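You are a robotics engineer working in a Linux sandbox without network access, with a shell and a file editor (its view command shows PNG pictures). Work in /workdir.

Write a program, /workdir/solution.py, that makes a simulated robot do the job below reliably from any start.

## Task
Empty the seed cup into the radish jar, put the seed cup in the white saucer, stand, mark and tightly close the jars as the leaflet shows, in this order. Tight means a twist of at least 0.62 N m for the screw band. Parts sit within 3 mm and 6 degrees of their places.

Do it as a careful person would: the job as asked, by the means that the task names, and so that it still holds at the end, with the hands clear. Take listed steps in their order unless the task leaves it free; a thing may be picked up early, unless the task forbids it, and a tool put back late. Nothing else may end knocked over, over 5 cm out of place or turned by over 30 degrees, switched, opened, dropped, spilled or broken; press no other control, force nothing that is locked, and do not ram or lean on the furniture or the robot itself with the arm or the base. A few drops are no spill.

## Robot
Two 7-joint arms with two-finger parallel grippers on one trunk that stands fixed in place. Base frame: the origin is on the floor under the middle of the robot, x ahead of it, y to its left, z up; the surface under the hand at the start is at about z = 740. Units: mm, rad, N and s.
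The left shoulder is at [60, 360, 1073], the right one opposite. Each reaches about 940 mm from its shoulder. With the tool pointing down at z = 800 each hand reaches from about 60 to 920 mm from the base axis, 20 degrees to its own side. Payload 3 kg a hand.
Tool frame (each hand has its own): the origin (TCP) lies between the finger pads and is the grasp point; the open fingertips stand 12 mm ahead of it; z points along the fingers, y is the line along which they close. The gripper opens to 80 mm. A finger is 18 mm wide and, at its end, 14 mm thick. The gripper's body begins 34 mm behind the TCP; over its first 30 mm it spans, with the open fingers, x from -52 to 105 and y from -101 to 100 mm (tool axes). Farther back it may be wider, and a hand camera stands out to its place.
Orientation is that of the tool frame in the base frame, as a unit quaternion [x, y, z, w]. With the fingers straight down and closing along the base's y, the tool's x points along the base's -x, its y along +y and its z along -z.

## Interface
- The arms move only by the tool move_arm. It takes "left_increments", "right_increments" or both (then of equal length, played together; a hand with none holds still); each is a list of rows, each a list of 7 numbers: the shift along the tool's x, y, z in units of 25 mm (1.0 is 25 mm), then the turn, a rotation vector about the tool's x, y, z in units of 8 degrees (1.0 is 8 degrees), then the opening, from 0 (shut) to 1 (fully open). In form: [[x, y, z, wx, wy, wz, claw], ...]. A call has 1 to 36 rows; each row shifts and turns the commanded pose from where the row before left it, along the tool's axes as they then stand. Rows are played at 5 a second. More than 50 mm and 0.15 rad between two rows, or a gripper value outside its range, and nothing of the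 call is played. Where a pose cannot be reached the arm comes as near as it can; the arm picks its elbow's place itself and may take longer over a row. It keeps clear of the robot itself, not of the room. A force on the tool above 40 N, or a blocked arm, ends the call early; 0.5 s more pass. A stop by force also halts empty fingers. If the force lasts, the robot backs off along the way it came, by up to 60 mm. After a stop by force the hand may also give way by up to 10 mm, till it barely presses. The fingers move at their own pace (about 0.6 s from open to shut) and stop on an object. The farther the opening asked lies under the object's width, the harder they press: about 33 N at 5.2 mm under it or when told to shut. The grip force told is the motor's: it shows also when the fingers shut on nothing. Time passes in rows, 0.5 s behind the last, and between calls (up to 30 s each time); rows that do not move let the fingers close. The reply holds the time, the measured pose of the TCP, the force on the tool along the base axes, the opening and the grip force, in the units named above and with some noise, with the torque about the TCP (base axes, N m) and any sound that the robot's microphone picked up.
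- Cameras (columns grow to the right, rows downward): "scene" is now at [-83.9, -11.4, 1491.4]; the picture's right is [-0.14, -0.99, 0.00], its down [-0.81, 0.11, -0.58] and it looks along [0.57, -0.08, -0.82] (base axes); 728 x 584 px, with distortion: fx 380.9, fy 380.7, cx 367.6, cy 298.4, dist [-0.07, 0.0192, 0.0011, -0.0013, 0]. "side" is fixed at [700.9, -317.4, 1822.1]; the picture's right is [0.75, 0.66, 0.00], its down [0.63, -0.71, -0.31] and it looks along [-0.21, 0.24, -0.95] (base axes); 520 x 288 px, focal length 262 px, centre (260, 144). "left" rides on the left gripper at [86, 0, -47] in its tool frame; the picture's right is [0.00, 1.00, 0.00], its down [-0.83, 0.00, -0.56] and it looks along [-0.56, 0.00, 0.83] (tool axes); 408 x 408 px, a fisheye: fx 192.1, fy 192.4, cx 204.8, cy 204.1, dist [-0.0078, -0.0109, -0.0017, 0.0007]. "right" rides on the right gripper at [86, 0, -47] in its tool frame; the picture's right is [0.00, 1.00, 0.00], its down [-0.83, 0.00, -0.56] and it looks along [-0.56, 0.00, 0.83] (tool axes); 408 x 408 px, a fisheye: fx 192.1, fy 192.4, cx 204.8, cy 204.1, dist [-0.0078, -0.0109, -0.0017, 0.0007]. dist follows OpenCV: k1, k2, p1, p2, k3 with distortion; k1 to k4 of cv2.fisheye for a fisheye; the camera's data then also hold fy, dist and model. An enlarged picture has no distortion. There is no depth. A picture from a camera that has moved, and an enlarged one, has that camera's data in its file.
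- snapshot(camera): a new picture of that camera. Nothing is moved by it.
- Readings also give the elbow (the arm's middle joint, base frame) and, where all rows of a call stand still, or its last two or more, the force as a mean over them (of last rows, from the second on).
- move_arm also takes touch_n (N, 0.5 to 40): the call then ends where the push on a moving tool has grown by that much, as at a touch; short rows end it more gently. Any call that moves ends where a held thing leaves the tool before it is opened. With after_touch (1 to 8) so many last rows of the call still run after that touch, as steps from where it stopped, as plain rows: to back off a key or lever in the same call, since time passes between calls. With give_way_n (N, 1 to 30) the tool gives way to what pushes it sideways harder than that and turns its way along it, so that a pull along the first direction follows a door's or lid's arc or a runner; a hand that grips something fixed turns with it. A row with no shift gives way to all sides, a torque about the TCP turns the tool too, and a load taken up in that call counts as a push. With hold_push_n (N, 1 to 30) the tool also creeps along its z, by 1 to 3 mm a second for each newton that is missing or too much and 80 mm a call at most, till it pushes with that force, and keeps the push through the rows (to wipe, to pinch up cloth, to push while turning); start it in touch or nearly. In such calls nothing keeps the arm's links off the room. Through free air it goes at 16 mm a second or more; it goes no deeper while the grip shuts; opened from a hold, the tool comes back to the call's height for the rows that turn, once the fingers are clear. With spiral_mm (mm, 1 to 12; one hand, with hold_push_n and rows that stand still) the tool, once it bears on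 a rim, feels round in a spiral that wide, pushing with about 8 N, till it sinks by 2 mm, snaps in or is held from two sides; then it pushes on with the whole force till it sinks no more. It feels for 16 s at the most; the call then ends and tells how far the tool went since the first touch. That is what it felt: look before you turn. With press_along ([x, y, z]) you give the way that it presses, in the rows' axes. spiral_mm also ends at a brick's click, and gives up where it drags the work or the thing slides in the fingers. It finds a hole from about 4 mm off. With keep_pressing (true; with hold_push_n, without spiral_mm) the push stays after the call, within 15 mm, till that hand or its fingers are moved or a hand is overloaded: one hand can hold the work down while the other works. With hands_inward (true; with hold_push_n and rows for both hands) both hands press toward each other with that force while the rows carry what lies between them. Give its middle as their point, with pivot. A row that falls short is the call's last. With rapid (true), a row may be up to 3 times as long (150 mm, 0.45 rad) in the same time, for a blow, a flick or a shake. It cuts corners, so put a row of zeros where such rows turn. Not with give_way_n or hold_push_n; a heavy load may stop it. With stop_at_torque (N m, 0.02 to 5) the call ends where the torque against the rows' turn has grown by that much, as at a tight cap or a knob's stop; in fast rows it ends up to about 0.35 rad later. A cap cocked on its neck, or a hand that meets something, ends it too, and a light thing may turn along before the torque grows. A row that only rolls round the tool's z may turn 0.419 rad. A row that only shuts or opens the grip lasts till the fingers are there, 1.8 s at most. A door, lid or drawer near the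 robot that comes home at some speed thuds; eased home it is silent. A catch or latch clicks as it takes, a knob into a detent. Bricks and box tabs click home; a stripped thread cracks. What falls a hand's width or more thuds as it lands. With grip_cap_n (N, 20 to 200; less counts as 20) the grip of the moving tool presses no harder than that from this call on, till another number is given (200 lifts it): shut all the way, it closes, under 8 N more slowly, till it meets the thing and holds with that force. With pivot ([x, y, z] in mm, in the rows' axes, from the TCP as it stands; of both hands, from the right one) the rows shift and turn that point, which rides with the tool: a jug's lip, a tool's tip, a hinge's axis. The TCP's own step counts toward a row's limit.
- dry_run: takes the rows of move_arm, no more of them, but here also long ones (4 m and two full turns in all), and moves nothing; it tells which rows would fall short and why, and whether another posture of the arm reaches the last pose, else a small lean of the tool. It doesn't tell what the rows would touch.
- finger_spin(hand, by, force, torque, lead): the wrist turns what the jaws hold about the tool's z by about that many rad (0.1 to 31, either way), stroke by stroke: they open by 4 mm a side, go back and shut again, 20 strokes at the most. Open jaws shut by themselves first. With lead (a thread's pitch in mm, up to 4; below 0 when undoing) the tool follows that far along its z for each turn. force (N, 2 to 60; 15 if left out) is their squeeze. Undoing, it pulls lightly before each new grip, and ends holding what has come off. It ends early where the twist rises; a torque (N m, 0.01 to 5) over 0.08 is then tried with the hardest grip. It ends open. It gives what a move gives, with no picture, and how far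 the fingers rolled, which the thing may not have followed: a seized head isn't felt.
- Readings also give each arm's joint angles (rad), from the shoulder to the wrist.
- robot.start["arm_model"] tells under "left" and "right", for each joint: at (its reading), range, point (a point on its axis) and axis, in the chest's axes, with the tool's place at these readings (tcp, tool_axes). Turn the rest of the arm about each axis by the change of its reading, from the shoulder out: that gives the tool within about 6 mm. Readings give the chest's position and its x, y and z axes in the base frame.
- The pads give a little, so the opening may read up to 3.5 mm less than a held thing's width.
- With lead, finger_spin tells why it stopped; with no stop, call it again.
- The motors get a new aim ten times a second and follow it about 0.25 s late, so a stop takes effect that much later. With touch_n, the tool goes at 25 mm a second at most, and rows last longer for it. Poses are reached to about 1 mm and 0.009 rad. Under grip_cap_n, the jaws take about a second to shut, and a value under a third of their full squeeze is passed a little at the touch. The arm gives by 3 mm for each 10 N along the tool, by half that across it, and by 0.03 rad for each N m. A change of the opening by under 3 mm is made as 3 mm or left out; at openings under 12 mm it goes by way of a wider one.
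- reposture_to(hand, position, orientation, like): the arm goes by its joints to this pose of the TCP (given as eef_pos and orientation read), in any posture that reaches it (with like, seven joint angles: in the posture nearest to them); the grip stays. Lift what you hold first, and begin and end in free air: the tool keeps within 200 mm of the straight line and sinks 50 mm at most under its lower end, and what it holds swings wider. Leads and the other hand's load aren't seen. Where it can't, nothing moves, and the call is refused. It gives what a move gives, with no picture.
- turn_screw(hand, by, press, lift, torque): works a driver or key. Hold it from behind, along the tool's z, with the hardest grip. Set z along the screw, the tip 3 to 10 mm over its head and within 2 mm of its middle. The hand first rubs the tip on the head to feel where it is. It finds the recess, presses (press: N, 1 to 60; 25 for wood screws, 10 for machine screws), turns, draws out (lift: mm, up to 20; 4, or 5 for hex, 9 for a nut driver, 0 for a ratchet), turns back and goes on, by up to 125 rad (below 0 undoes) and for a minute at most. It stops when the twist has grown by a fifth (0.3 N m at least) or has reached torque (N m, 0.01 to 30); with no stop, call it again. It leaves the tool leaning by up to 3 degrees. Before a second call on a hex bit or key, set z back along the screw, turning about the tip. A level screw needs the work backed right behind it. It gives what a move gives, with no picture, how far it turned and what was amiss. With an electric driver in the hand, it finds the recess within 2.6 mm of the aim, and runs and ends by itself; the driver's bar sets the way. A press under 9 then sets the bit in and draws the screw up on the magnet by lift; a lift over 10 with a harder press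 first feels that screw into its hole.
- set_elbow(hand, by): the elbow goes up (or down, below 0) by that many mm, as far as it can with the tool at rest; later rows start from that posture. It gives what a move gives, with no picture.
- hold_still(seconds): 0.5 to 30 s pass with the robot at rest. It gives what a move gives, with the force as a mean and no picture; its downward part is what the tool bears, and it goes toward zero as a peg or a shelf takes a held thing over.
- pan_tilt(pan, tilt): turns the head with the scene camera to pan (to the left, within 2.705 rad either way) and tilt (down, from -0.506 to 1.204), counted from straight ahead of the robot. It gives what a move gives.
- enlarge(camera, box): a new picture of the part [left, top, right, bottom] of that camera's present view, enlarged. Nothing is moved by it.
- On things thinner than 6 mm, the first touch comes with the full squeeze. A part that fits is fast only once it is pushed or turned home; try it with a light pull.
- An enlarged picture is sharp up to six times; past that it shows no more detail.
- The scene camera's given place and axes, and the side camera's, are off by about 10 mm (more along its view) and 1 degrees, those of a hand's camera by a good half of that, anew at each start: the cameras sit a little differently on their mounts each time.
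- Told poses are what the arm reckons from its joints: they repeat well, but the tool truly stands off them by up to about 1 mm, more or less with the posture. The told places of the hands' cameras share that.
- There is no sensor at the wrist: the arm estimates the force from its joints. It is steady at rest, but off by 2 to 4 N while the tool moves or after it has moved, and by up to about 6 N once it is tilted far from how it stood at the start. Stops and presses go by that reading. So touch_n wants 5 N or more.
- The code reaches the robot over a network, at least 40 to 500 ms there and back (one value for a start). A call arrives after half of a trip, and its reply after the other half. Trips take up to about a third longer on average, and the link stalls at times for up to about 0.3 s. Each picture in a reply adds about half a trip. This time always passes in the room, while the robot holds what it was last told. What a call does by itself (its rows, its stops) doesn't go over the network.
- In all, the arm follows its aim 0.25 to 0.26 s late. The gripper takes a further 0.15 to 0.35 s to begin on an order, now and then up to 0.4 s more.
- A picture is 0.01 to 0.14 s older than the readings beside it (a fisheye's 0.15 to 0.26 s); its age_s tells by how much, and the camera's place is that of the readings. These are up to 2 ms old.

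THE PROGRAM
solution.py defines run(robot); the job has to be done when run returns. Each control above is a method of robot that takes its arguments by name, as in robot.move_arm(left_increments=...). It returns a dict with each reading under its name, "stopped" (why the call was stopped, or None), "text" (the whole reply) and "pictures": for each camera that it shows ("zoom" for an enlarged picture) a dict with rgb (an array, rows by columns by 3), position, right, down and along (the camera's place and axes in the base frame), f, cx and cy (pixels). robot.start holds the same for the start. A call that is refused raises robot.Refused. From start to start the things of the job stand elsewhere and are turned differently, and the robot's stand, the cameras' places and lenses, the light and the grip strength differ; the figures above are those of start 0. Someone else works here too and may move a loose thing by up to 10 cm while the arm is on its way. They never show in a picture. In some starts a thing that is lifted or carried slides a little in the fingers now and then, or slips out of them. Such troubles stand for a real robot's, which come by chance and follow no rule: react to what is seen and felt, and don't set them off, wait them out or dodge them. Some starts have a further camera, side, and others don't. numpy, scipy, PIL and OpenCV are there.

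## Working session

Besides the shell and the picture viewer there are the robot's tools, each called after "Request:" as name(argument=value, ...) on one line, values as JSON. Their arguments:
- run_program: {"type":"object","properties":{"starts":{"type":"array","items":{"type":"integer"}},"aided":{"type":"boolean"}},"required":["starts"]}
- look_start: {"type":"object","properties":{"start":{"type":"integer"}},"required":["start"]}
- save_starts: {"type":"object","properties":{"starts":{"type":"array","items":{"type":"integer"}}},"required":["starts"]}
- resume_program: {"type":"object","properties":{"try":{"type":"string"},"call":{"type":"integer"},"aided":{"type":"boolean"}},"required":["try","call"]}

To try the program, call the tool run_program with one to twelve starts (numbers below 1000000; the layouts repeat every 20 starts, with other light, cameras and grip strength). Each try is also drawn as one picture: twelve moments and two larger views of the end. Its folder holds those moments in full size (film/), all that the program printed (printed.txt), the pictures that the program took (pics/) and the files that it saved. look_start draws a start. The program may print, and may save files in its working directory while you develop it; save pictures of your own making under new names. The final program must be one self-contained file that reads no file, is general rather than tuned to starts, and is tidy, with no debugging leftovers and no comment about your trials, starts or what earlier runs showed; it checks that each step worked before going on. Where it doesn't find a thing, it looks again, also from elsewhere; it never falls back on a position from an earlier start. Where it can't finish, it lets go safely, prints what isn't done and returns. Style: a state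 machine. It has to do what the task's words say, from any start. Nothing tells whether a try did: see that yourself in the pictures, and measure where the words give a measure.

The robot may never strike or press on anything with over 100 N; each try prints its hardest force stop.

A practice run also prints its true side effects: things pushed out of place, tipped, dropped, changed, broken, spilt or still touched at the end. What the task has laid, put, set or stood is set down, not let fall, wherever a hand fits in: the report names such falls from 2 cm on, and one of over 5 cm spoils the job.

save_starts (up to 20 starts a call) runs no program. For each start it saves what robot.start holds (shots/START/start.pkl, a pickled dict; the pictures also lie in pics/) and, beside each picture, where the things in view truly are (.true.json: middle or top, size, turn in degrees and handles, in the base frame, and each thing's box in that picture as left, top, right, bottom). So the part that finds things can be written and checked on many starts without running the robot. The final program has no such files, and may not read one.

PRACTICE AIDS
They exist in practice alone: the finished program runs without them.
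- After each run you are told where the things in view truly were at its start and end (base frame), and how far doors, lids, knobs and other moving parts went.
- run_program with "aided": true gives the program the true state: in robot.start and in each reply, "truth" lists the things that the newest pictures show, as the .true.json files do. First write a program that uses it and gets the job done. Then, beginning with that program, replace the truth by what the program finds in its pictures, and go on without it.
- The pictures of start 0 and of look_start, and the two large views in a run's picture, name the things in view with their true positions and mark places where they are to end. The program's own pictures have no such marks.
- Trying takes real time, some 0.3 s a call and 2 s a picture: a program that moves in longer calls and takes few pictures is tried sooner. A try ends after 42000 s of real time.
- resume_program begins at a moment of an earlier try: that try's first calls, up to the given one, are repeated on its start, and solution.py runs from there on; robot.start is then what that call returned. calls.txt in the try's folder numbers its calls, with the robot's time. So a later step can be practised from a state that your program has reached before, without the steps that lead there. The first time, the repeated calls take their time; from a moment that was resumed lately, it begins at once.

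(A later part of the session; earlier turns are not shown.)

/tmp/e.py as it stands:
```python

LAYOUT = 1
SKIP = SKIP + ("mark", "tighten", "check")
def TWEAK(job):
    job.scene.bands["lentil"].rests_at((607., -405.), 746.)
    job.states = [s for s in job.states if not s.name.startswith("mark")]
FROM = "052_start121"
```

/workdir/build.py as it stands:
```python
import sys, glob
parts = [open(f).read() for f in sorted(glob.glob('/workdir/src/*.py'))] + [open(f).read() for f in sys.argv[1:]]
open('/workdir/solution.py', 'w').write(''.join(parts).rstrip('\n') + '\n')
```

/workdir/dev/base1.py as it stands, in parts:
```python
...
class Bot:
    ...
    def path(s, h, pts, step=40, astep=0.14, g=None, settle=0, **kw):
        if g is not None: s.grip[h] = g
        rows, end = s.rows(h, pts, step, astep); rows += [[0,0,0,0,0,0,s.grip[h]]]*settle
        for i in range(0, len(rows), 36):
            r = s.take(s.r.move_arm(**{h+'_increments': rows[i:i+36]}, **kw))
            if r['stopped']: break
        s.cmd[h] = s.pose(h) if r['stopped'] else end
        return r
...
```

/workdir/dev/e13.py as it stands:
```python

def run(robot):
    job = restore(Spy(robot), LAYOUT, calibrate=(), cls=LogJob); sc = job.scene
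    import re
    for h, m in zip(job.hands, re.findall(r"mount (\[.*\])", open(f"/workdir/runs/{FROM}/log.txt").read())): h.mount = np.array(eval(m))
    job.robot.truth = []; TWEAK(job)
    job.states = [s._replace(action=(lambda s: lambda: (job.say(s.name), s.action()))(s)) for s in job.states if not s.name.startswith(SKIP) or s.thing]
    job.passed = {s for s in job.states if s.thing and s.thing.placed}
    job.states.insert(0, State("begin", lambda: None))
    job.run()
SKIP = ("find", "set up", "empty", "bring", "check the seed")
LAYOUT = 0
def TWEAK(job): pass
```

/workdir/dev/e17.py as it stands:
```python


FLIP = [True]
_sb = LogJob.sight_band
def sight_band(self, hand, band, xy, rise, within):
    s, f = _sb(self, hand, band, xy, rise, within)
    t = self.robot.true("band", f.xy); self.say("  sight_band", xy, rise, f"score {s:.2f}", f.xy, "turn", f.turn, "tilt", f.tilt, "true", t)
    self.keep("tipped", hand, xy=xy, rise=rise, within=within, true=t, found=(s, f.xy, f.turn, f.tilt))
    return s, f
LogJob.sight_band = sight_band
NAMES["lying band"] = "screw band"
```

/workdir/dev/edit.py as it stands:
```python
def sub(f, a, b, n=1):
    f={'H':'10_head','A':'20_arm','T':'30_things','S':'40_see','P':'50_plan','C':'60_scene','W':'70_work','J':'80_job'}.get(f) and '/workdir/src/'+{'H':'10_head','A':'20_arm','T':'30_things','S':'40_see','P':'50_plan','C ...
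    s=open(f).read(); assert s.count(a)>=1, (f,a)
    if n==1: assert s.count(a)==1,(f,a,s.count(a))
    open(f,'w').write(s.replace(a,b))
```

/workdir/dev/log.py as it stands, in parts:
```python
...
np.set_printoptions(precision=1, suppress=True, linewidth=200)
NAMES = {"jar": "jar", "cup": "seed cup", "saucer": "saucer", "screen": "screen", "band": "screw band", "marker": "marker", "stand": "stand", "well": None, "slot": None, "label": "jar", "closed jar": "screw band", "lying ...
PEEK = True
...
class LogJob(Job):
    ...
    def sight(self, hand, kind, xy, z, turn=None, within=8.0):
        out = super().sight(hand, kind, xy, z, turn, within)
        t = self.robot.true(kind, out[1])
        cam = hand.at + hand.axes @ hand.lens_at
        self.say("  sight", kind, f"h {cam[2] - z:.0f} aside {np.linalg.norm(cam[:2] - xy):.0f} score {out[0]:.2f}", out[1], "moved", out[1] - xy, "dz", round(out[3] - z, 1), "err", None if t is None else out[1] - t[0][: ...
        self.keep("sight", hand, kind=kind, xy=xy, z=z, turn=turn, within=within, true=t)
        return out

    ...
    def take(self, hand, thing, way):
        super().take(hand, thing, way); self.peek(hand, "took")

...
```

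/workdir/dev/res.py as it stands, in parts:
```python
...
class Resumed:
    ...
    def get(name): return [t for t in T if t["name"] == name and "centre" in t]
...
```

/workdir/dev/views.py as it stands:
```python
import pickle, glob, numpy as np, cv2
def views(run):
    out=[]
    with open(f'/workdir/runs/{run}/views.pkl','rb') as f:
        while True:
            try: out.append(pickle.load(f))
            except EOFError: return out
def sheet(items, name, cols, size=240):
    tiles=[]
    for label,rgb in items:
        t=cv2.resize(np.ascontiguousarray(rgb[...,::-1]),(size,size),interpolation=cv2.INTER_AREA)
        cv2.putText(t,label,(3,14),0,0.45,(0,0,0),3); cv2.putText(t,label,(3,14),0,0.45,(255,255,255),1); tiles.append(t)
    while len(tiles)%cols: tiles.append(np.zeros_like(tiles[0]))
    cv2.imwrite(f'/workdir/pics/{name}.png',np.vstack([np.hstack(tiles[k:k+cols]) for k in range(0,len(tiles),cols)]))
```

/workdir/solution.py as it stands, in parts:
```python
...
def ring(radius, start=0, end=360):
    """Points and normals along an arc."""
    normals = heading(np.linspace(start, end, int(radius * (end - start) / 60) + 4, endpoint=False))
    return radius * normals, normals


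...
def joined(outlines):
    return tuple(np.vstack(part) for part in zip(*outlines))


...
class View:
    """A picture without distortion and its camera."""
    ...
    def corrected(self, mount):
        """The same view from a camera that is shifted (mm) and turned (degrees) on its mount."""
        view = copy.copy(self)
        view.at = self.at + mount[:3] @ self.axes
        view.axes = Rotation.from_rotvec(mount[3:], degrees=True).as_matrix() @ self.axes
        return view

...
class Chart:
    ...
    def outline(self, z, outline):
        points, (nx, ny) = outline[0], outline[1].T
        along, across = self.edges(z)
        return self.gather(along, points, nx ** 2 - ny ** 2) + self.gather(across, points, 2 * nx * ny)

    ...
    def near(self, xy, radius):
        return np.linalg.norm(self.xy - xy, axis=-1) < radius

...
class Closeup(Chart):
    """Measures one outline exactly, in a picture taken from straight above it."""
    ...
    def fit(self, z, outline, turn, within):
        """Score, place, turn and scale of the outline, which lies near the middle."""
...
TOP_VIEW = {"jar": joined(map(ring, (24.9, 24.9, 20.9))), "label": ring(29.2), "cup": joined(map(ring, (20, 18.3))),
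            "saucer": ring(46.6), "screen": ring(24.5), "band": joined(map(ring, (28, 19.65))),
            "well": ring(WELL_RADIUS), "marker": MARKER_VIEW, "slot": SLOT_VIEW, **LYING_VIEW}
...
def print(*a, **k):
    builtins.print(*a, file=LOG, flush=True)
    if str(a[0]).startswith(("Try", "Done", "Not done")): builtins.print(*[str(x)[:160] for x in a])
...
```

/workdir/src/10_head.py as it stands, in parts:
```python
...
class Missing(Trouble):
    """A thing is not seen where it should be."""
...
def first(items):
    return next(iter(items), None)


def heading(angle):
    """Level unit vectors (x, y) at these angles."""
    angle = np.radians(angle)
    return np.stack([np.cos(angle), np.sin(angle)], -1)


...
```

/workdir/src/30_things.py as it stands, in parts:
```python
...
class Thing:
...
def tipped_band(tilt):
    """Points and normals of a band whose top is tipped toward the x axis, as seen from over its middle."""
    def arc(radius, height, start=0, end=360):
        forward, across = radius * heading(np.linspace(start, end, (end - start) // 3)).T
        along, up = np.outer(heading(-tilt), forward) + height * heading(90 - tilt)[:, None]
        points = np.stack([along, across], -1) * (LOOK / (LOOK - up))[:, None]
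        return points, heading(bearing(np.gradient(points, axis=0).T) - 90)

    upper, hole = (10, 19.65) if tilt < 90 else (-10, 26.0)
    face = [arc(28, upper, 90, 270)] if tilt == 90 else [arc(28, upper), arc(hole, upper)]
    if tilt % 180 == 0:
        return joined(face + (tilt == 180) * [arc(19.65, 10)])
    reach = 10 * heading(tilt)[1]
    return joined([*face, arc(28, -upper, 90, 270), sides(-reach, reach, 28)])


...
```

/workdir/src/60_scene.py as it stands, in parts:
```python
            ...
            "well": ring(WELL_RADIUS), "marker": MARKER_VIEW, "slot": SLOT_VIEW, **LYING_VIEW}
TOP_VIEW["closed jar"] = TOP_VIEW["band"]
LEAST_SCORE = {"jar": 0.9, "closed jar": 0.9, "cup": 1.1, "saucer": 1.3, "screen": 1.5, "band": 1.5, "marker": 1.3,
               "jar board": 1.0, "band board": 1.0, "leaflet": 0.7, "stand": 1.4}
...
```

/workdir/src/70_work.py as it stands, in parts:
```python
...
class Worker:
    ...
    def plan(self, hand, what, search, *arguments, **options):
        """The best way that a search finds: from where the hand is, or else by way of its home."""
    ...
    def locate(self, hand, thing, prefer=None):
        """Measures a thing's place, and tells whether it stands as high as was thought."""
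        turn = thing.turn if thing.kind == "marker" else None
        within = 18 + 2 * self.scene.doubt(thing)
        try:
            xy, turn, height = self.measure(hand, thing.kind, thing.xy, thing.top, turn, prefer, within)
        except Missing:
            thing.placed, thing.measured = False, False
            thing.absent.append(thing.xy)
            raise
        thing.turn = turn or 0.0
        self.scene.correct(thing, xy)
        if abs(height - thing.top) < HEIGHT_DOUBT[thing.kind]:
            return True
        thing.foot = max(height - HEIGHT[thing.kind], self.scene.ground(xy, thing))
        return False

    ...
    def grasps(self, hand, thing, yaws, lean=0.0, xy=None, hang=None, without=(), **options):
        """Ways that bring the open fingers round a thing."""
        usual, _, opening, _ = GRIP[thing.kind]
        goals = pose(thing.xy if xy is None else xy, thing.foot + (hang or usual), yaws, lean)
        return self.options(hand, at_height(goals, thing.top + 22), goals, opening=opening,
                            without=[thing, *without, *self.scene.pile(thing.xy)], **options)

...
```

```bash
cd /workdir; grep -v "landed" runs/055_start121/log.txt | head -50 | cut -c1-220; python3 - <<'E'
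import sys; sys.path[:0]=['/workdir','/workdir/dev']
from views import *
V=[v for v in views('055_start121') if v['tag'] in('tipped','took','over') or v.get('kind')=='band']
sheet([(str(v['n'])+v['tag'],v['pic']['rgb']) for v in V[1:19]],'a',6,250)
E
```

```text
[5 811s] put a band on the lentil jar
[8 824s]   sight band h 194 aside 1 score 0.07 [ 607.55 -419.19] moved [  0.55 -14.19] dz 1.0 err [  -8.45 -309.19] tilt 139
Trying to put a band on the lentil jar: no band is seen where it was
[13 830s]   overlook left
[20 842s]   overlook right
[30 854s]   sight band h 194 aside 1 score 0.07 [ 618.65 -418.5 ] moved [ 11.65 -13.5 ] dz 4.4 err [   2.65 -308.5 ] tilt 139
[33 858s]   sight_band [ 540 -420] 200 score 0.41 [ 457.47 -420.53] turn -180.0 tilt 75 true (array([ 616., -110.,  766.]), 139, -164.0, [735.0, 797.0])
[36 866s]   sight_band [ 457.47 -420.53] 0 score 0.39 [ 452.77 -414.73] turn 0.0 tilt 105 true (array([ 616., -110.,  766.]), 139, -164.0, [735.0, 797.0])
[39 872s]   sight_band [ 720 -420] 200 score 0.37 [ 775.5  -527.13] turn -90.0 tilt 90 true (array([ 616., -110.,  766.]), 139, -164.0, [735.0, 797.0])
[42 881s]   sight_band [ 775.5  -527.13] 0 score 0.27 [ 775.7  -536.73] turn -90.0 tilt 105 true (array([ 616., -110.,  766.]), 139, -164.0, [735.0, 797.0])
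[45 887s]   sight_band [ 540 -240] 200 score 0.42 [ 458.83 -213.2 ] turn -180.0 tilt 75 true (array([ 616., -110.,  766.]), 139, -164.0, [735.0, 797.0])
[48 895s]   sight_band [ 458.83 -213.2 ] 0 score 0.43 [ 452.73 -215.1 ] turn 0.0 tilt 105 true (array([ 616., -110.,  766.]), 139, -164.0, [735.0, 797.0])
[51 901s]   sight_band [ 720 -240] 200 score 0.41 [ 787.8 -176.3] turn 0.0 tilt 90 true (array([ 616., -110.,  766.]), 139, -164.0, [735.0, 797.0])
[54 910s]   sight_band [ 787.8 -176.3] 0 score 0.23 [ 771.2 -167. ] turn 0.0 tilt 90 true (array([ 616., -110.,  766.]), 139, -164.0, [735.0, 797.0])
[57 916s]   sight_band [540 -60] 200 score 0.45 [ 613.27 -104.27] turn -100.0 tilt 165 true (array([ 616., -110.,  766.]), 139, -164.0, [735.0, 797.0])
[60 925s]   sight_band [ 613.27 -104.27] 0 score 0.62 [ 616.27 -111.07] turn 90.0 tilt 135 true (array([ 616., -110.,  766.]), 139, -164.0, [735.0, 797.0])
[72 951s]    took lying band yaw 90 own [-0.5 -0. ] dz -1.6 tilt 139 gap 55.5 grip 17.6
[78 963s]    over lying band yaw 30 own [-0.32  0.65] dz -1.8 tilt 139 gap 55.5 grip 18.3
[81 971s] put a band on the lentil jar
[84 974s]   sight band h 195 aside 1 score 0.77 [ 632.77 -212.16] moved [12.77  7.84] dz -1.7 err [ 0.77 -0.16] tilt 180
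[87 978s]   sight band h 195 aside 1 score 0.71 [ 632.53 -213.2 ] moved [-0.25 -1.05] dz -6.2 err [ 0.53 -1.2 ] tilt 180
[93 990s]   sight band h 66 aside 85 score 0.39 [ 633.26 -210.17] moved [0.74 3.04] dz 2.4 err [1.26 1.83] tilt 180
[96 994s]   sight band h 195 aside 0 score 0.72 [ 632.81 -213.16] moved [0.28 0.05] dz -7.2 err [ 0.81 -1.16] tilt 180
[106 1011s]    took band yaw 45 own [0.28 0.99] dz -8.7 tilt 180 gap 55.2 grip 25.7
[109 1019s]   sight screen h 194 aside 0 score 0.90 [698.17 -14.71] moved [0.17 0.29] dz 0.6 err [0.17 0.29] tilt 0
[115 1027s]    over band yaw 208 own [-0.28 -0.3 ] dz -8.6 tilt 180 gap 55.2 grip 26.4
Trying to put a band on the lentil jar: the band stops 12 mm over its seat
[237 1186s]    over band yaw 45 own [0.14 0.57] dz -8.1 tilt 180 gap 54.9 grip 25.8
[244 1199s]   overlook left
[251 1211s]   overlook right
[258 1219s] put a band on the lentil jar
[261 1224s]   sight band h 195 aside 1 score 0.72 [ 633.99 -213.73] moved [ 1.18 -0.58] dz -6.6 err [ 0.99 -0.73] tilt 180
[267 1234s]   sight band h 66 aside 85 score 0.36 [ 637.95 -210.96] moved [3.96 2.78] dz 0.4 err [4.95 2.04] tilt 180
[270 1238s]   sight band h 195 aside 1 score 0.64 [ 634.31 -213.88] moved [ 0.32 -0.15] dz -7.8 err [ 1.31 -0.88] tilt 180
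[280 1255s]    took band yaw 30 own [-0.94 -0.03] dz -7.2 tilt 180 gap 55.5 grip 26.2
[283 1264s]   sight screen h 194 aside 2 score 0.90 [698.69 -13.64] moved [0.52 1.06] dz 0.4 err [0.69 0.36] tilt 0
[289 1272s]    over band yaw 208 own [-0.81 -0.24] dz -7.4 tilt 180 gap 55.5 grip 26.2
Trying to put a band on the lentil jar: the band stops 12 mm over its seat
[404 1423s]    over band yaw 105 own [0.03 0.1 ] dz -7.5 tilt 180 gap 55.5 grip 26.7
[411 1436s]   overlook left
[418 1448s]   overlook right
[425 1456s] put a band on the lentil jar
[428 1461s]   sight band h 194 aside 1 score 0.72 [ 621.57 -221.57] moved [ 1.57 -1.57] dz -6.2 err [ 1.57 -1.57] tilt 180
[434 1471s]   sight band h 66 aside 85 score 0.42 [ 621.4  -218.78] moved [-0.17  2.79] dz 2.2 err [1.4  1.22] tilt 180
[437 1475s]   sight band h 195 aside 1 score 0.71 [ 621.62 -221.43] moved [0.06 0.14] dz -6.6 err [ 1.62 -1.43] tilt 180
[447 1492s]    took band yaw 60 own [ 0.41 -0.11] dz -8.1 tilt 180 gap 55.5 grip 26.7
[450 1500s]   sight screen h 194 aside 1 score 0.90 [698.45 -13.53] moved [-0.24  0.11] dz 0.6 err [ 0.45 -0.53] tilt 0
[456 1508s]    over band yaw 208 own [ 0.26 -0.37] dz -7.2 tilt 180 gap 55.5 grip 26.4
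Trying to put a band on the lentil jar: the band stops 12 mm over its seat
[571 1658s]    over band yaw 105 own [-0.19  0.05] dz -8.1 tilt 180 gap 55.2 grip 24.9
```

View /workdir/pics/a.png

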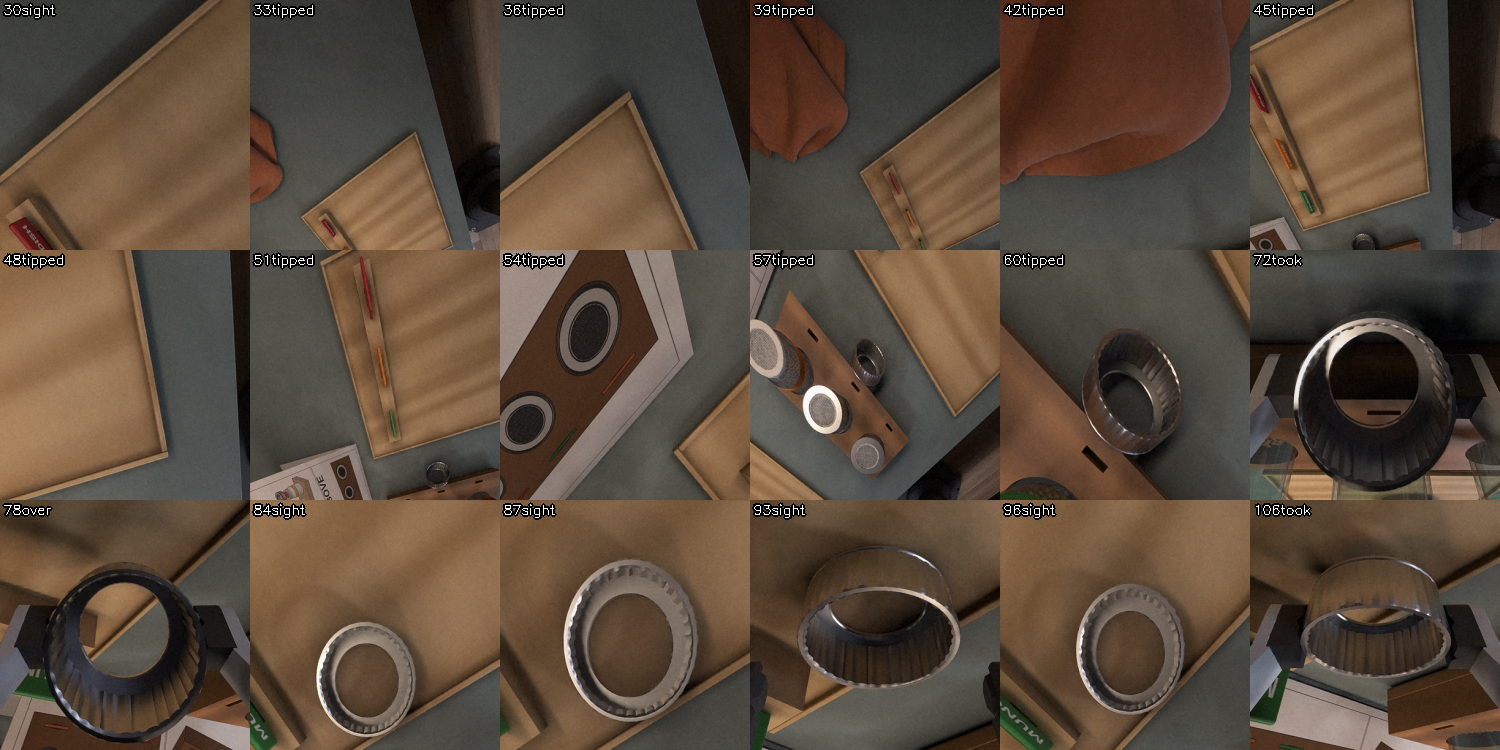

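```bash
cd /workdir; python3 build.py; cat > /tmp/q.py <<'E'
import sys,glob; sys.path[:0]=['/workdir','/workdir/dev']
from solution import *
from views import *
np.set_printoptions(precision=2,suppress=True,linewidth=200)
def items(run):
    for v in views(run):
        if v['tag']=='sight' and v['kind']=='band' and v['z']<780 and v['pic']['position'][2]-v['z']>150: yield v
def prof(v):
    view=View(v['pic']).corrected(v['mount']); ch=Closeup(view,v['xy'],28+v['within']+4)
    s,xy,_,sc=ch.fit(v['z'],TOP_VIEW['band'],None,v['within'])
    out=[s,(sc-1)*195]
    for o in T:
        s2,_,_,sc2=ch.fit(v['z'],o,None,v['within']); out+=[s2,(sc2-1)*195]
    return np.array(out),ch,xy
T=[joined(map(ring,r)) for r in ((28,17.9),(28,26.2,17.9),(28,17.6))]
for v in list(items('055_start121'))[2:10]:
    o,ch,xy=prof(v); print('down',o)
rs=np.arange(16,30,.4); print(rs); print(np.array([ch.outline(v['z'],ring(r))[ch.near(xy,1.5)].max() for r in rs]))
for r in ('052_start116','052_start117','052_start118','052_start119','052_start120','052_start128','052_start148'):
    for v in list(items(r))[:3]: print('up  ',prof(v)[0])
E
python3 /tmp/q.py
```

```text
down [ 0.77 -1.69  0.79 -1.06  0.75  0.06  0.78 -0.53]
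down [ 0.71 -5.99  0.82 -0.26  0.74  0.23  0.79  0.18]
down [ 0.72 -7.    0.81 -0.58  0.73 -0.01  0.78 -0.12]
down [ 0.72 -6.39  0.82 -0.49  0.74  0.03  0.79 -0.05]
down [ 0.64 -7.49  0.76 -1.02  0.69 -0.38  0.75 -0.44]
down [ 0.72 -6.    0.82 -0.22  0.74  0.28  0.8   0.2 ]
down [ 0.71 -6.43  0.83 -0.46  0.74  0.09  0.8  -0.08]
down [ 0.71 -6.16  0.82 -0.29  0.73  0.3   0.79  0.18]
[16.  16.4 16.8 17.2 17.6 18.  18.4 18.8 19.2 19.6 20.  20.4 20.8 21.2 21.6 22.  22.4 22.8 23.2 23.6 24.  24.4 24.8 25.2 25.6 26.  26.4 26.8 27.2 27.6 28.  28.4 28.8 29.2 29.6]
[0.38 0.43 0.48 0.6  0.79 0.89 0.81 0.77 0.7  0.67 0.59 0.49 0.47 0.45 0.4  0.4  0.36 0.36 0.38 0.29 0.28 0.33 0.34 0.4  0.49 0.54 0.61 0.71 0.8  0.83 0.88 0.74 0.53 0.47 0.41]
up   [ 0.88  0.13  0.64  0.8   0.62 14.7   0.63  0.45]
up   [ 0.87  0.29  0.63  1.84  0.61 14.63  0.61  0.95]
up   [ 0.89  0.36  0.69  1.38  0.66 14.83  0.68  0.88]
up   [ 0.86  0.57  0.62  2.72  0.58 14.87  0.57  2.01]
up   [ 0.9   0.16  0.64  1.86  0.62 14.42  0.6   1.22]
up   [ 0.9   0.42  0.66  1.98  0.63 14.97  0.63  1.35]
up   [ 0.84  0.63  0.58  2.53  0.6  15.28  0.54  1.87]
up   [ 0.89  0.56  0.67  1.34  0.65 14.96  0.66  0.93]
up   [ 0.89  0.63  0.69  1.58  0.64 14.95  0.67  1.17]
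up   [ 0.87  0.23  0.58  1.54  0.59 15.1   0.55  0.88]
up   [ 0.88  0.63  0.61  2.02  0.62 15.36  0.58  1.44]
up   [ 0.81  0.53  0.57  3.16  0.55 14.54  0.51  2.33]
up   [ 0.88 -0.11  0.62  1.26  0.6  14.17  0.59  0.67]
up   [ 0.86  0.22  0.61  1.72  0.6  14.65  0.57  1.07]
up   [ 0.9   0.    0.66  0.91  0.63 14.93  0.64  0.48]
up   [ 0.81  0.56  0.52  1.82  0.53 15.08  0.49  1.22]
up   [ 0.84  0.98  0.55  2.01  0.56 15.77  0.53  1.32]
up   [ 0.85  0.49  0.6   1.22  0.58 14.61  0.58  0.91]
up   [ 0.86  0.63  0.61  1.59  0.6  15.37  0.59  1.19]
up   [ 0.82  0.72  0.57  2.4   0.54 15.17  0.53  1.72]
up   [ 0.87  0.42  0.65  1.08  0.61 14.4   0.63  0.72]
```

```bash
cd /workdir/dev; python3 - <<'E'
from edit import sub
sub('T','''    upper, hole = (10, 19.65) if tilt < 90 else (-10, 26.0)
    face = [arc(28, upper, 90, 270)] if tilt == 90 else [arc(28, upper), arc(hole, upper)]
    if tilt % 180 == 0:
        return joined(face + (tilt == 180) * [arc(19.65, 10)])
    reach = 10 * heading(tilt)[1]
''','''    upper, hole = (10, 19.65) if tilt < 90 else (-10, 26.5)
    if tilt % 180 == 0:
        return joined([arc(28, upper), arc(19.65, 10)])
    face = [arc(28, upper, 90, 270)] if tilt == 90 else [arc(28, upper), arc(hole, upper)]
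    reach = 10 * heading(tilt)[1]
''')
sub('C','''TOP_VIEW["closed jar"] = TOP_VIEW["band"]
''','''TOP_VIEW["closed jar"], TOP_VIEW["upturned band"] = TOP_VIEW["band"], joined(map(ring, (28, 17.9)))
''')
sub('W','''thing.top, turn, prefer, within)
        except Missing:''','''thing.top, turn, prefer, within)
            if thing.kind == "band" and not thing.placed:
                if self.sight(hand, "upturned band", xy, height)[0] > self.sight(hand, "band", xy, height)[0]:
                    raise Missing("the band lies upside down")
        except Missing:''')
sub('/workdir/dev/log.py','''"lying marker": "marker"}''','''"lying marker": "marker", "upturned band": "screw band", "lying band": "screw band"}''')
E
cd ..; sed -i 's/    job.scene.bands\["lentil"\].rests_at.*//' /tmp/e.py; python3 build.py dev/log.py dev/res.py dev/e13.py dev/e17.py /tmp/e.py; sed -n 504,510p runs/055_start121/calls.txt
```

```text
504 962.3 s move_arm
505 963.3 s move_arm
506 963.6 s enlarge
507 968.2 s move_arm
508 969.6 s move_arm
509 970.8 s move_arm
510 973.4 s move_arm
```

Request:
resume_program(try="052_start121", call=425, aided=true)

```text
start 121: the program ran to its end; ended at 1013 s after 154 calls; force stops 0; side effects: none; picture: runs/056_start121/film.png
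truly, at the start (base frame, mm): seed cup middle [541.0, 193.0, 763.0], turned 171.0 degrees; radish jar middle [675.0, 238.0, 798.0], turned 23.0 degrees; cup saucer top [559.0, 321.0, 750.0], turned 70.0 degrees; wooden jar stand middle [615.0, -37.0, 757.0], turned 14.0 degrees; radish marker middle [695.0, -395.0, 770.0], turned -90.0 degrees; sprouting screen middle [492.0, -208.0, 752.0], turned -81.0 degrees; mung jar middle [709.0, 391.0, 798.0], turned -18.0 degrees; mung marker middle [695.0, -235.0, 770.0], turned -90.0 degrees; sprouting screen middle [495.0, -315.0, 752.0], turned -90.0 degrees; lentil jar middle [516.0, 104.0, 792.0], turned 84.0 degrees; lentil marker middle [695.0, -315.0, 770.0], turned -90.0 degrees; sprouting screen middle [518.0, -404.0, 752.0], turned -19.0 degrees; screw band middle [590.0, -227.0, 756.0], turned 90.0 degrees; screw band middle [606.0, -315.0, 756.0], turned -50.0 degrees; screw band middle [607.0, -405.0, 756.0], turned 90.0 degrees; band board middle [595.0, -315.0, 754.0], turned -90.0 degrees
truly, at the end (base frame, mm): seed cup middle [559.0, 320.0, 767.0], turned -84.0 degrees; radish jar middle [524.0, -16.0, 804.0], turned 85.0 degrees; cup saucer top [559.0, 321.0, 750.0], turned 70.0 degrees; wooden jar stand middle [610.0, -30.0, 757.0], turned 0.0 degrees; radish marker middle [695.0, -395.0, 770.0], turned -90.0 degrees; sprouting screen middle [525.0, -16.0, 857.0], turned -30.0 degrees; mung jar middle [611.0, -16.0, 804.0], turned 92.0 degrees; mung marker middle [695.0, -235.0, 770.0], turned -90.0 degrees; sprouting screen middle [611.0, -15.0, 857.0], turned -24.0 degrees; lentil jar middle [696.0, -15.0, 804.0], turned 24.0 degrees; lentil marker middle [695.0, -315.0, 770.0], turned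 -90.0 degrees; sprouting screen middle [698.0, -15.0, 857.0], turned 17.0 degrees; screw band middle [524.0, -16.0, 856.0], turned 173.0 degrees; screw band middle [611.0, -16.0, 856.0], turned 59.0 degrees; screw band middle [616.0, -110.0, 766.0], turned -164.0 degrees; white saucer middle [559.0, 321.0, 753.0], turned 70.0 degrees
Trying to put a band on the lentil jar: the right hand has no free way to the band
Trying to put a band on the lentil jar: the right hand has no free way to the band
Trying to put a band on the lentil jar: the right hand has no free way to the band
Trying to put a band on the lentil jar: the right hand has no free way to the band
Trying to put a band on the lentil jar: the right hand has no free way to the band
Trying to put a band on the lentil jar: the right hand has no free way to the band
Trying to put a band on the lentil jar: the right hand has no free way to the band
Trying to put a band on the lentil jar: the right hand has no free way to the band
Not done: put a band on the lentil jar; take the hands away
```

```bash
cd /workdir/dev; python3 - <<'E'
from edit import sub
sub('W','''        for measured in (False, True):
            way = self.plan(hand, f"the {thing}", self.grasps, thing, yaws + thing.turn, lean, cost=cost + np.abs(lean) / 4)
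            if not measured:
                self.locate(hand, thing, way[-1, 3])
        self.take(hand, thing, way)
''','''        cost = cost + np.abs(lean) / 4
        likely = first(self.grasps(hand, thing, yaws + thing.turn, lean, cost=cost))
        self.locate(hand, thing, likely and likely[0][-1, 3])
        self.take(hand, thing, self.plan(hand, f"the {thing}", self.grasps, thing, yaws + thing.turn, lean, cost=cost))
''')
E
cd ..; python3 build.py dev/log.py dev/res.py dev/e13.py dev/e17.py /tmp/e.py
```

```text
(no output)
```

Request:
resume_program(try="052_start121", call=425, aided=true)

```text
start 121: the program ran to its end; ended at 2190 s after 644 calls; force stops 0; side effects: none; picture: runs/057_start121/film.png
truly, at the start (base frame, mm): seed cup middle [541.0, 193.0, 763.0], turned 171.0 degrees; radish jar middle [675.0, 238.0, 798.0], turned 23.0 degrees; cup saucer top [559.0, 321.0, 750.0], turned 70.0 degrees; wooden jar stand middle [615.0, -37.0, 757.0], turned 14.0 degrees; radish marker middle [695.0, -395.0, 770.0], turned -90.0 degrees; sprouting screen middle [492.0, -208.0, 752.0], turned -81.0 degrees; mung jar middle [709.0, 391.0, 798.0], turned -18.0 degrees; mung marker middle [695.0, -235.0, 770.0], turned -90.0 degrees; sprouting screen middle [495.0, -315.0, 752.0], turned -90.0 degrees; lentil jar middle [516.0, 104.0, 792.0], turned 84.0 degrees; lentil marker middle [695.0, -315.0, 770.0], turned -90.0 degrees; sprouting screen middle [518.0, -404.0, 752.0], turned -19.0 degrees; screw band middle [590.0, -227.0, 756.0], turned 90.0 degrees; screw band middle [606.0, -315.0, 756.0], turned -50.0 degrees; screw band middle [607.0, -405.0, 756.0], turned 90.0 degrees; band board middle [595.0, -315.0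, 754.0], turned -90.0 degrees
truly, at the end (base frame, mm): seed cup middle [559.0, 320.0, 767.0], turned -84.0 degrees; radish jar middle [524.0, -16.0, 804.0], turned 85.0 degrees; cup saucer top [559.0, 321.0, 750.0], turned 70.0 degrees; wooden jar stand middle [610.0, -30.0, 757.0], turned 0.0 degrees; radish marker middle [695.0, -395.0, 770.0], turned -90.0 degrees; sprouting screen middle [525.0, -16.0, 857.0], turned -30.0 degrees; mung jar middle [611.0, -16.0, 804.0], turned 92.0 degrees; mung marker middle [695.0, -235.0, 770.0], turned -90.0 degrees; sprouting screen middle [611.0, -15.0, 857.0], turned -24.0 degrees; lentil jar middle [696.0, -15.0, 804.0], turned 24.0 degrees; lentil marker middle [695.0, -315.0, 770.0], turned -90.0 degrees; sprouting screen middle [698.0, -15.0, 857.0], turned 17.0 degrees; screw band middle [524.0, -16.0, 856.0], turned 173.0 degrees; screw band middle [611.0, -16.0, 856.0], turned 59.0 degrees; screw band middle [629.0, -215.0, 774.0], turned -45.0 degrees; white saucer middle [559.0, 321.0, 753.0], turned 70.0 degrees
Trying to put a band on the lentil jar: no band is seen where it was
Trying to recover: the right hand was stopped in row 23 (right hand): the held thing left the tool; the commanded pose is now the measured one
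Trying to put a band on the lentil jar: no band is seen where it was
Trying to recover: the right hand was out of reach
Trying to recover: the right hand was out of reach
Trying to recover: the right hand was out of reach
Trying to recover: the right hand was out of reach
Trying to recover: the right hand was out of reach
Trying to recover: the right hand was out of reach
Trying to recover: the right hand was out of reach
Not done: put a band on the lentil jar; take the hands away
```

```bash
cd /workdir; grep -v "landed\|overlook" runs/057_start121/log.txt | head -60 | cut -c1-200; python3 - <<'E'
import sys; sys.path[:0]=['/workdir','/workdir/dev']
from views import *
V=[v for v in views('057_start121') if v['tag'] in('tipped','took','over') or v.get('kind')=='band']
sheet([(str(v['n'])+v['tag'],v['pic']['rgb']) for v in V[3:21]],'a',6,250)
E
```

```text
[5 811s] put a band on the lentil jar
[8 825s]   sight band h 194 aside 1 score 0.38 [ 616.36 -108.72] moved [0.36 1.28] dz 13.3 err [0.36 1.28] tilt 139
Trying to put a band on the lentil jar: no band is seen where it was
[30 857s]   sight band h 193 aside 1 score 0.37 [ 615.92 -108.45] moved [-0.08  1.55] dz 13.5 err [-0.08  1.55] tilt 139
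[33 861s]   sight_band [540 -60] 200 score 0.45 [ 600.97 -102.9 ] turn -100.0 tilt 120 true (array([ 616., -110.,  766.]), 139, -164.0, [735.0, 797.0])
[36 870s]   sight_band [ 600.97 -102.9 ] 0 score 0.62 [ 616.57 -111.1 ] turn 90.0 tilt 135 true (array([ 616., -110.,  766.]), 139, -164.0, [735.0, 797.0])
[47 895s]    took lying band yaw 90 own [ 0.3 -0.4] dz -1.6 tilt 139 gap 55.8 grip 18.2
   [49] stopped: stopped in row 23 (right hand): the held thing left the tool; the commanded pose is now the measured one
Trying to recover: the right hand was stopped in row 23 (right hand): the held thing left the tool; the commanded pose is now the measured one
[73 938s]   sight band h 195 aside 2 score 0.07 [ 612.23 -111.49] moved [-4.34 -0.39] dz 2.0 err [  1.23 -95.49] tilt 0
[76 942s]   sight_band [540 -60] 200 score 0.41 [ 482.07 -173.97] turn 90.0 tilt 75 true (array([ 631., -213.,  756.]), 180, 139.0, [746.0, 766.0])
[79 951s]   sight_band [ 482.07 -173.97] 0 score 0.39 [ 473.17 -189.87] turn -90.0 tilt 105 true (array([ 631., -213.,  756.]), 180, 139.0, [746.0, 766.0])
[82 957s]   sight_band [720 -60] 200 score 0.45 [ 785.07 -102.9 ] turn 0.0 tilt 90 true (array([ 631., -213.,  756.]), 180, 139.0, [746.0, 766.0])
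[85 966s]   sight_band [ 785.07 -102.9 ] 0 score 0.24 [773.37 -88.  ] turn 0.0 tilt 90 true (array([611., -16., 856.]), 0, 59.0, [845.0, 866.0])
[88 972s]   sight_band [ 540 -240] 200 score 0.85 [ 633.77 -211.83] turn 10.0 tilt 165 true (array([ 631., -213.,  756.]), 180, 139.0, [746.0, 766.0])
[91 980s]   sight_band [ 633.77 -211.83] 0 score 0.89 [ 631.87 -213.03] turn 70.0 tilt 180 true (array([ 631., -213.,  756.]), 180, 139.0, [746.0, 766.0])
[102 1005s]    took lying band yaw 180 own [0.7 0. ] dz -11.7 tilt 180 gap 55.2 grip 18.4
[106 1018s]    over lying band yaw 45 own [11.95  0.49] dz 0.0 tilt 93 gap 55.2 grip 17.8
[109 1026s] put a band on the lentil jar
[114 1035s]   sight band h 194 aside 1 score 0.24 [ 631.9  -210.28] moved [11.9   9.72] dz 1.9 err [2.9  4.72] tilt 90
Trying to put a band on the lentil jar: no band is seen where it was
[136 1067s]   sight band h 193 aside 2 score 0.25 [ 627.91 -212.69] moved [7.91 7.31] dz -7.1 err [-1.09  2.31] tilt 90
[139 1071s]   sight_band [ 540 -240] 200 score 0.47 [ 635.13 -211.83] turn 170.0 tilt 150 true (array([ 629., -215.,  774.]), 90, -45.0, [734.0, 814.0])
[142 1080s]   sight_band [ 635.13 -211.83] 0 score 0.34 [ 647.23 -214.43] turn 150.0 tilt 150 true (array([ 629., -215.,  774.]), 90, -45.0, [734.0, 814.0])
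[145 1085s]   sight_band [ 720 -240] 200 score 0.46 [ 789.17 -162.63] turn 0.0 tilt 90 true (array([ 629., -215.,  774.]), 90, -45.0, [734.0, 814.0])
[148 1094s]   sight_band [ 789.17 -162.63] 0 score 0.24 [ 771.17 -161.03] turn 0.0 tilt 90 true (array([ 629., -215.,  774.]), 90, -45.0, [734.0, 814.0])
[151 1100s]   sight_band [540 -60] 200 score 0.40 [ 482.07 -175.33] turn -90.0 tilt 105 true (array([ 629., -215.,  774.]), 90, -45.0, [734.0, 814.0])
[154 1109s]   sight_band [ 482.07 -175.33] 0 score 0.39 [ 473.87 -190.53] turn 90.0 tilt 75 true (array([ 629., -215.,  774.]), 90, -45.0, [734.0, 814.0])
[157 1115s]   sight_band [720 -60] 200 score 0.45 [ 783.7 -168.5] turn 0.0 tilt 90 true (array([ 629., -215.,  774.]), 90, -45.0, [734.0, 814.0])
[160 1123s]   sight_band [ 783.7 -168.5] 0 score 0.25 [ 770.6 -161.3] turn 0.0 tilt 90 true (array([ 629., -215.,  774.]), 90, -45.0, [734.0, 814.0])
[163 1130s]   sight_band [ 540 -420] 200 score 0.43 [ 460.2 -417.8] turn 0.0 tilt 105 true (array([ 629., -215.,  774.]), 90, -45.0, [734.0, 814.0])
[166 1139s]   sight_band [ 460.2 -417.8] 0 score 0.40 [ 452.7 -415.5] turn 0.0 tilt 105 true (array([ 629., -215.,  774.]), 90, -45.0, [734.0, 814.0])
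[169 1145s]   sight_band [ 720 -420] 200 score 0.38 [ 741.33 -546.27] turn 160.0 tilt 165 true (array([ 629., -215.,  774.]), 90, -45.0, [734.0, 814.0])
[172 1154s]   sight_band [ 741.33 -546.27] 0 score 0.25 [ 744.33 -546.07] turn -70.0 tilt 120 true (array([ 629., -215.,  774.]), 90, -45.0, [734.0, 814.0])
[175 1162s]   sight_band [540 120] 200 score 0.41 [476.6 163.2] turn 90.0 tilt 105 true (array([524., -16., 856.]), 0, 173.0, [845.0, 866.0])
[178 1170s]   sight_band [476.6 163.2] 0 score 0.37 [471.9 171.1] turn -90.0 tilt 75 true (array([524., -16., 856.]), 0, 173.0, [845.0, 866.0])
[181 1177s]   sight_band [720 120] 200 score 0.41 [720.83 164.57] turn 90.0 tilt 105 true (array([611., -16., 856.]), 0, 59.0, [845.0, 866.0])
[184 1186s]   sight_band [720.83 164.57] 0 score 0.38 [720.33 171.07] turn -90.0 tilt 75 true (array([611., -16., 856.]), 0, 59.0, [845.0, 866.0])
[187 1192s]   sight_band [540 300] 200 score 0.44 [476.6 408.8] turn 90.0 tilt 75 true (array([524., -16., 856.]), 0, 173.0, [845.0, 866.0])
Trying to recover: the right hand was out of reach
[211 1234s]   sight band h 195 aside 1 score 0.24 [ 633.01 -209.65] moved [13.01 10.35] dz 2.4 err [4.01 5.35] tilt 90
[214 1238s]   sight_band [ 540 -240] 200 score 0.48 [ 633.77 -213.2 ] turn 60.0 tilt 135 true (array([ 629., -215.,  774.]), 90, -45.0, [734.0, 814.0])
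[217 1246s]   sight_band [ 633.77 -213.2 ] 0 score 0.34 [ 647.27 -213.7 ] turn 150.0 tilt 150 true (array([ 629., -215.,  774.]), 90, -45.0, [734.0, 814.0])
[220 1251s]   sight_band [ 720 -240] 200 score 0.47 [ 789.17 -170.83] turn 0.0 tilt 90 true (array([ 629., -215.,  774.]), 90, -45.0, [734.0, 814.0])
[223 1260s]   sight_band [ 789.17 -170.83] 0 score 0.25 [ 771.17 -168.53] turn 0.0 tilt 90 true (array([ 629., -215.,  774.]), 90, -45.0, [734.0, 814.0])
[226 1266s]   sight_band [540 -60] 200 score 0.41 [ 482.07 -175.33] turn -90.0 tilt 105 true (array([ 629., -215.,  774.]), 90, -45.0, [734.0, 814.0])
[229 1275s]   sight_band [ 482.07 -175.33] 0 score 0.37 [ 473.17 -190.53] turn 90.0 tilt 75 true (array([ 629., -215.,  774.]), 90, -45.0, [734.0, 814.0])
[232 1281s]   sight_band [720 -60] 200 score 0.46 [ 783.7 -168.5] turn 0.0 tilt 90 true (array([ 629., -215.,  774.]), 90, -45.0, [734.0, 814.0])
[235 1289s]   sight_band [ 783.7 -168.5] 0 score 0.24 [ 770.6 -182.3] turn 0.0 tilt 90 true (array([ 629., -215.,  774.]), 90, -45.0, [734.0, 814.0])
[238 1296s]   sight_band [ 540 -420] 200 score 0.44 [ 460.2 -417.8] turn 0.0 tilt 105 true (array([ 629., -215.,  774.]), 90, -45.0, [734.0, 814.0])
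[241 1305s]   sight_band [ 460.2 -417.8] 0 score 0.40 [ 453.4 -418.3] turn -180.0 tilt 75 true (array([ 629., -215.,  774.]), 90, -45.0, [734.0, 814.0])
[244 1311s]   sight_band [ 720 -420] 200 score 0.36 [ 612.87 -443.77] turn 90.0 tilt 105 true (array([ 629., -215.,  774.]), 90, -45.0, [734.0, 814.0])
[247 1319s]   sight_band [ 612.87 -443.77] 0 score 0.28 [ 620.07 -437.97] turn 90.0 tilt 90 true (array([ 629., -215.,  774.]), 90, -45.0, [734.0, 814.0])
[250 1327s]   sight_band [540 120] 200 score 0.43 [457.47 186.43] turn -180.0 tilt 75 true (array([524., -16., 856.]), 0, 173.0, [845.0, 866.0])
[253 1335s]   sight_band [457.47 186.43] 0 score 0.42 [452.77 194.33] turn 0.0 tilt 105 true (array([524., -16., 856.]), 0, 173.0, [845.0, 866.0])
[256 1342s]   sight_band [720 120] 200 score 0.41 [712.63  40.2 ] turn 90.0 tilt 105 true (array([611., -16., 856.]), 0, 59.0, [845.0, 866.0])
[259 1350s]   sight_band [712.63  40.2 ] 0 score 0.28 [709.33  38.3 ] turn 90.0 tilt 90 true (array([611., -16., 856.]), 0, 59.0, [845.0, 866.0])
[262 1357s]   sight_band [540 300] 200 score 0.44 [458.83 391.03] turn -180.0 tilt 75 true (array([524., -16., 856.]), 0, 173.0, [845.0, 866.0])
Trying to recover: the right hand was out of reach
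[286 1401s]   sight band h 195 aside 0 score 0.24 [ 627.92 -212.59] moved [7.92 7.41] dz -7.2 err [-1.08  2.41] tilt 90
```

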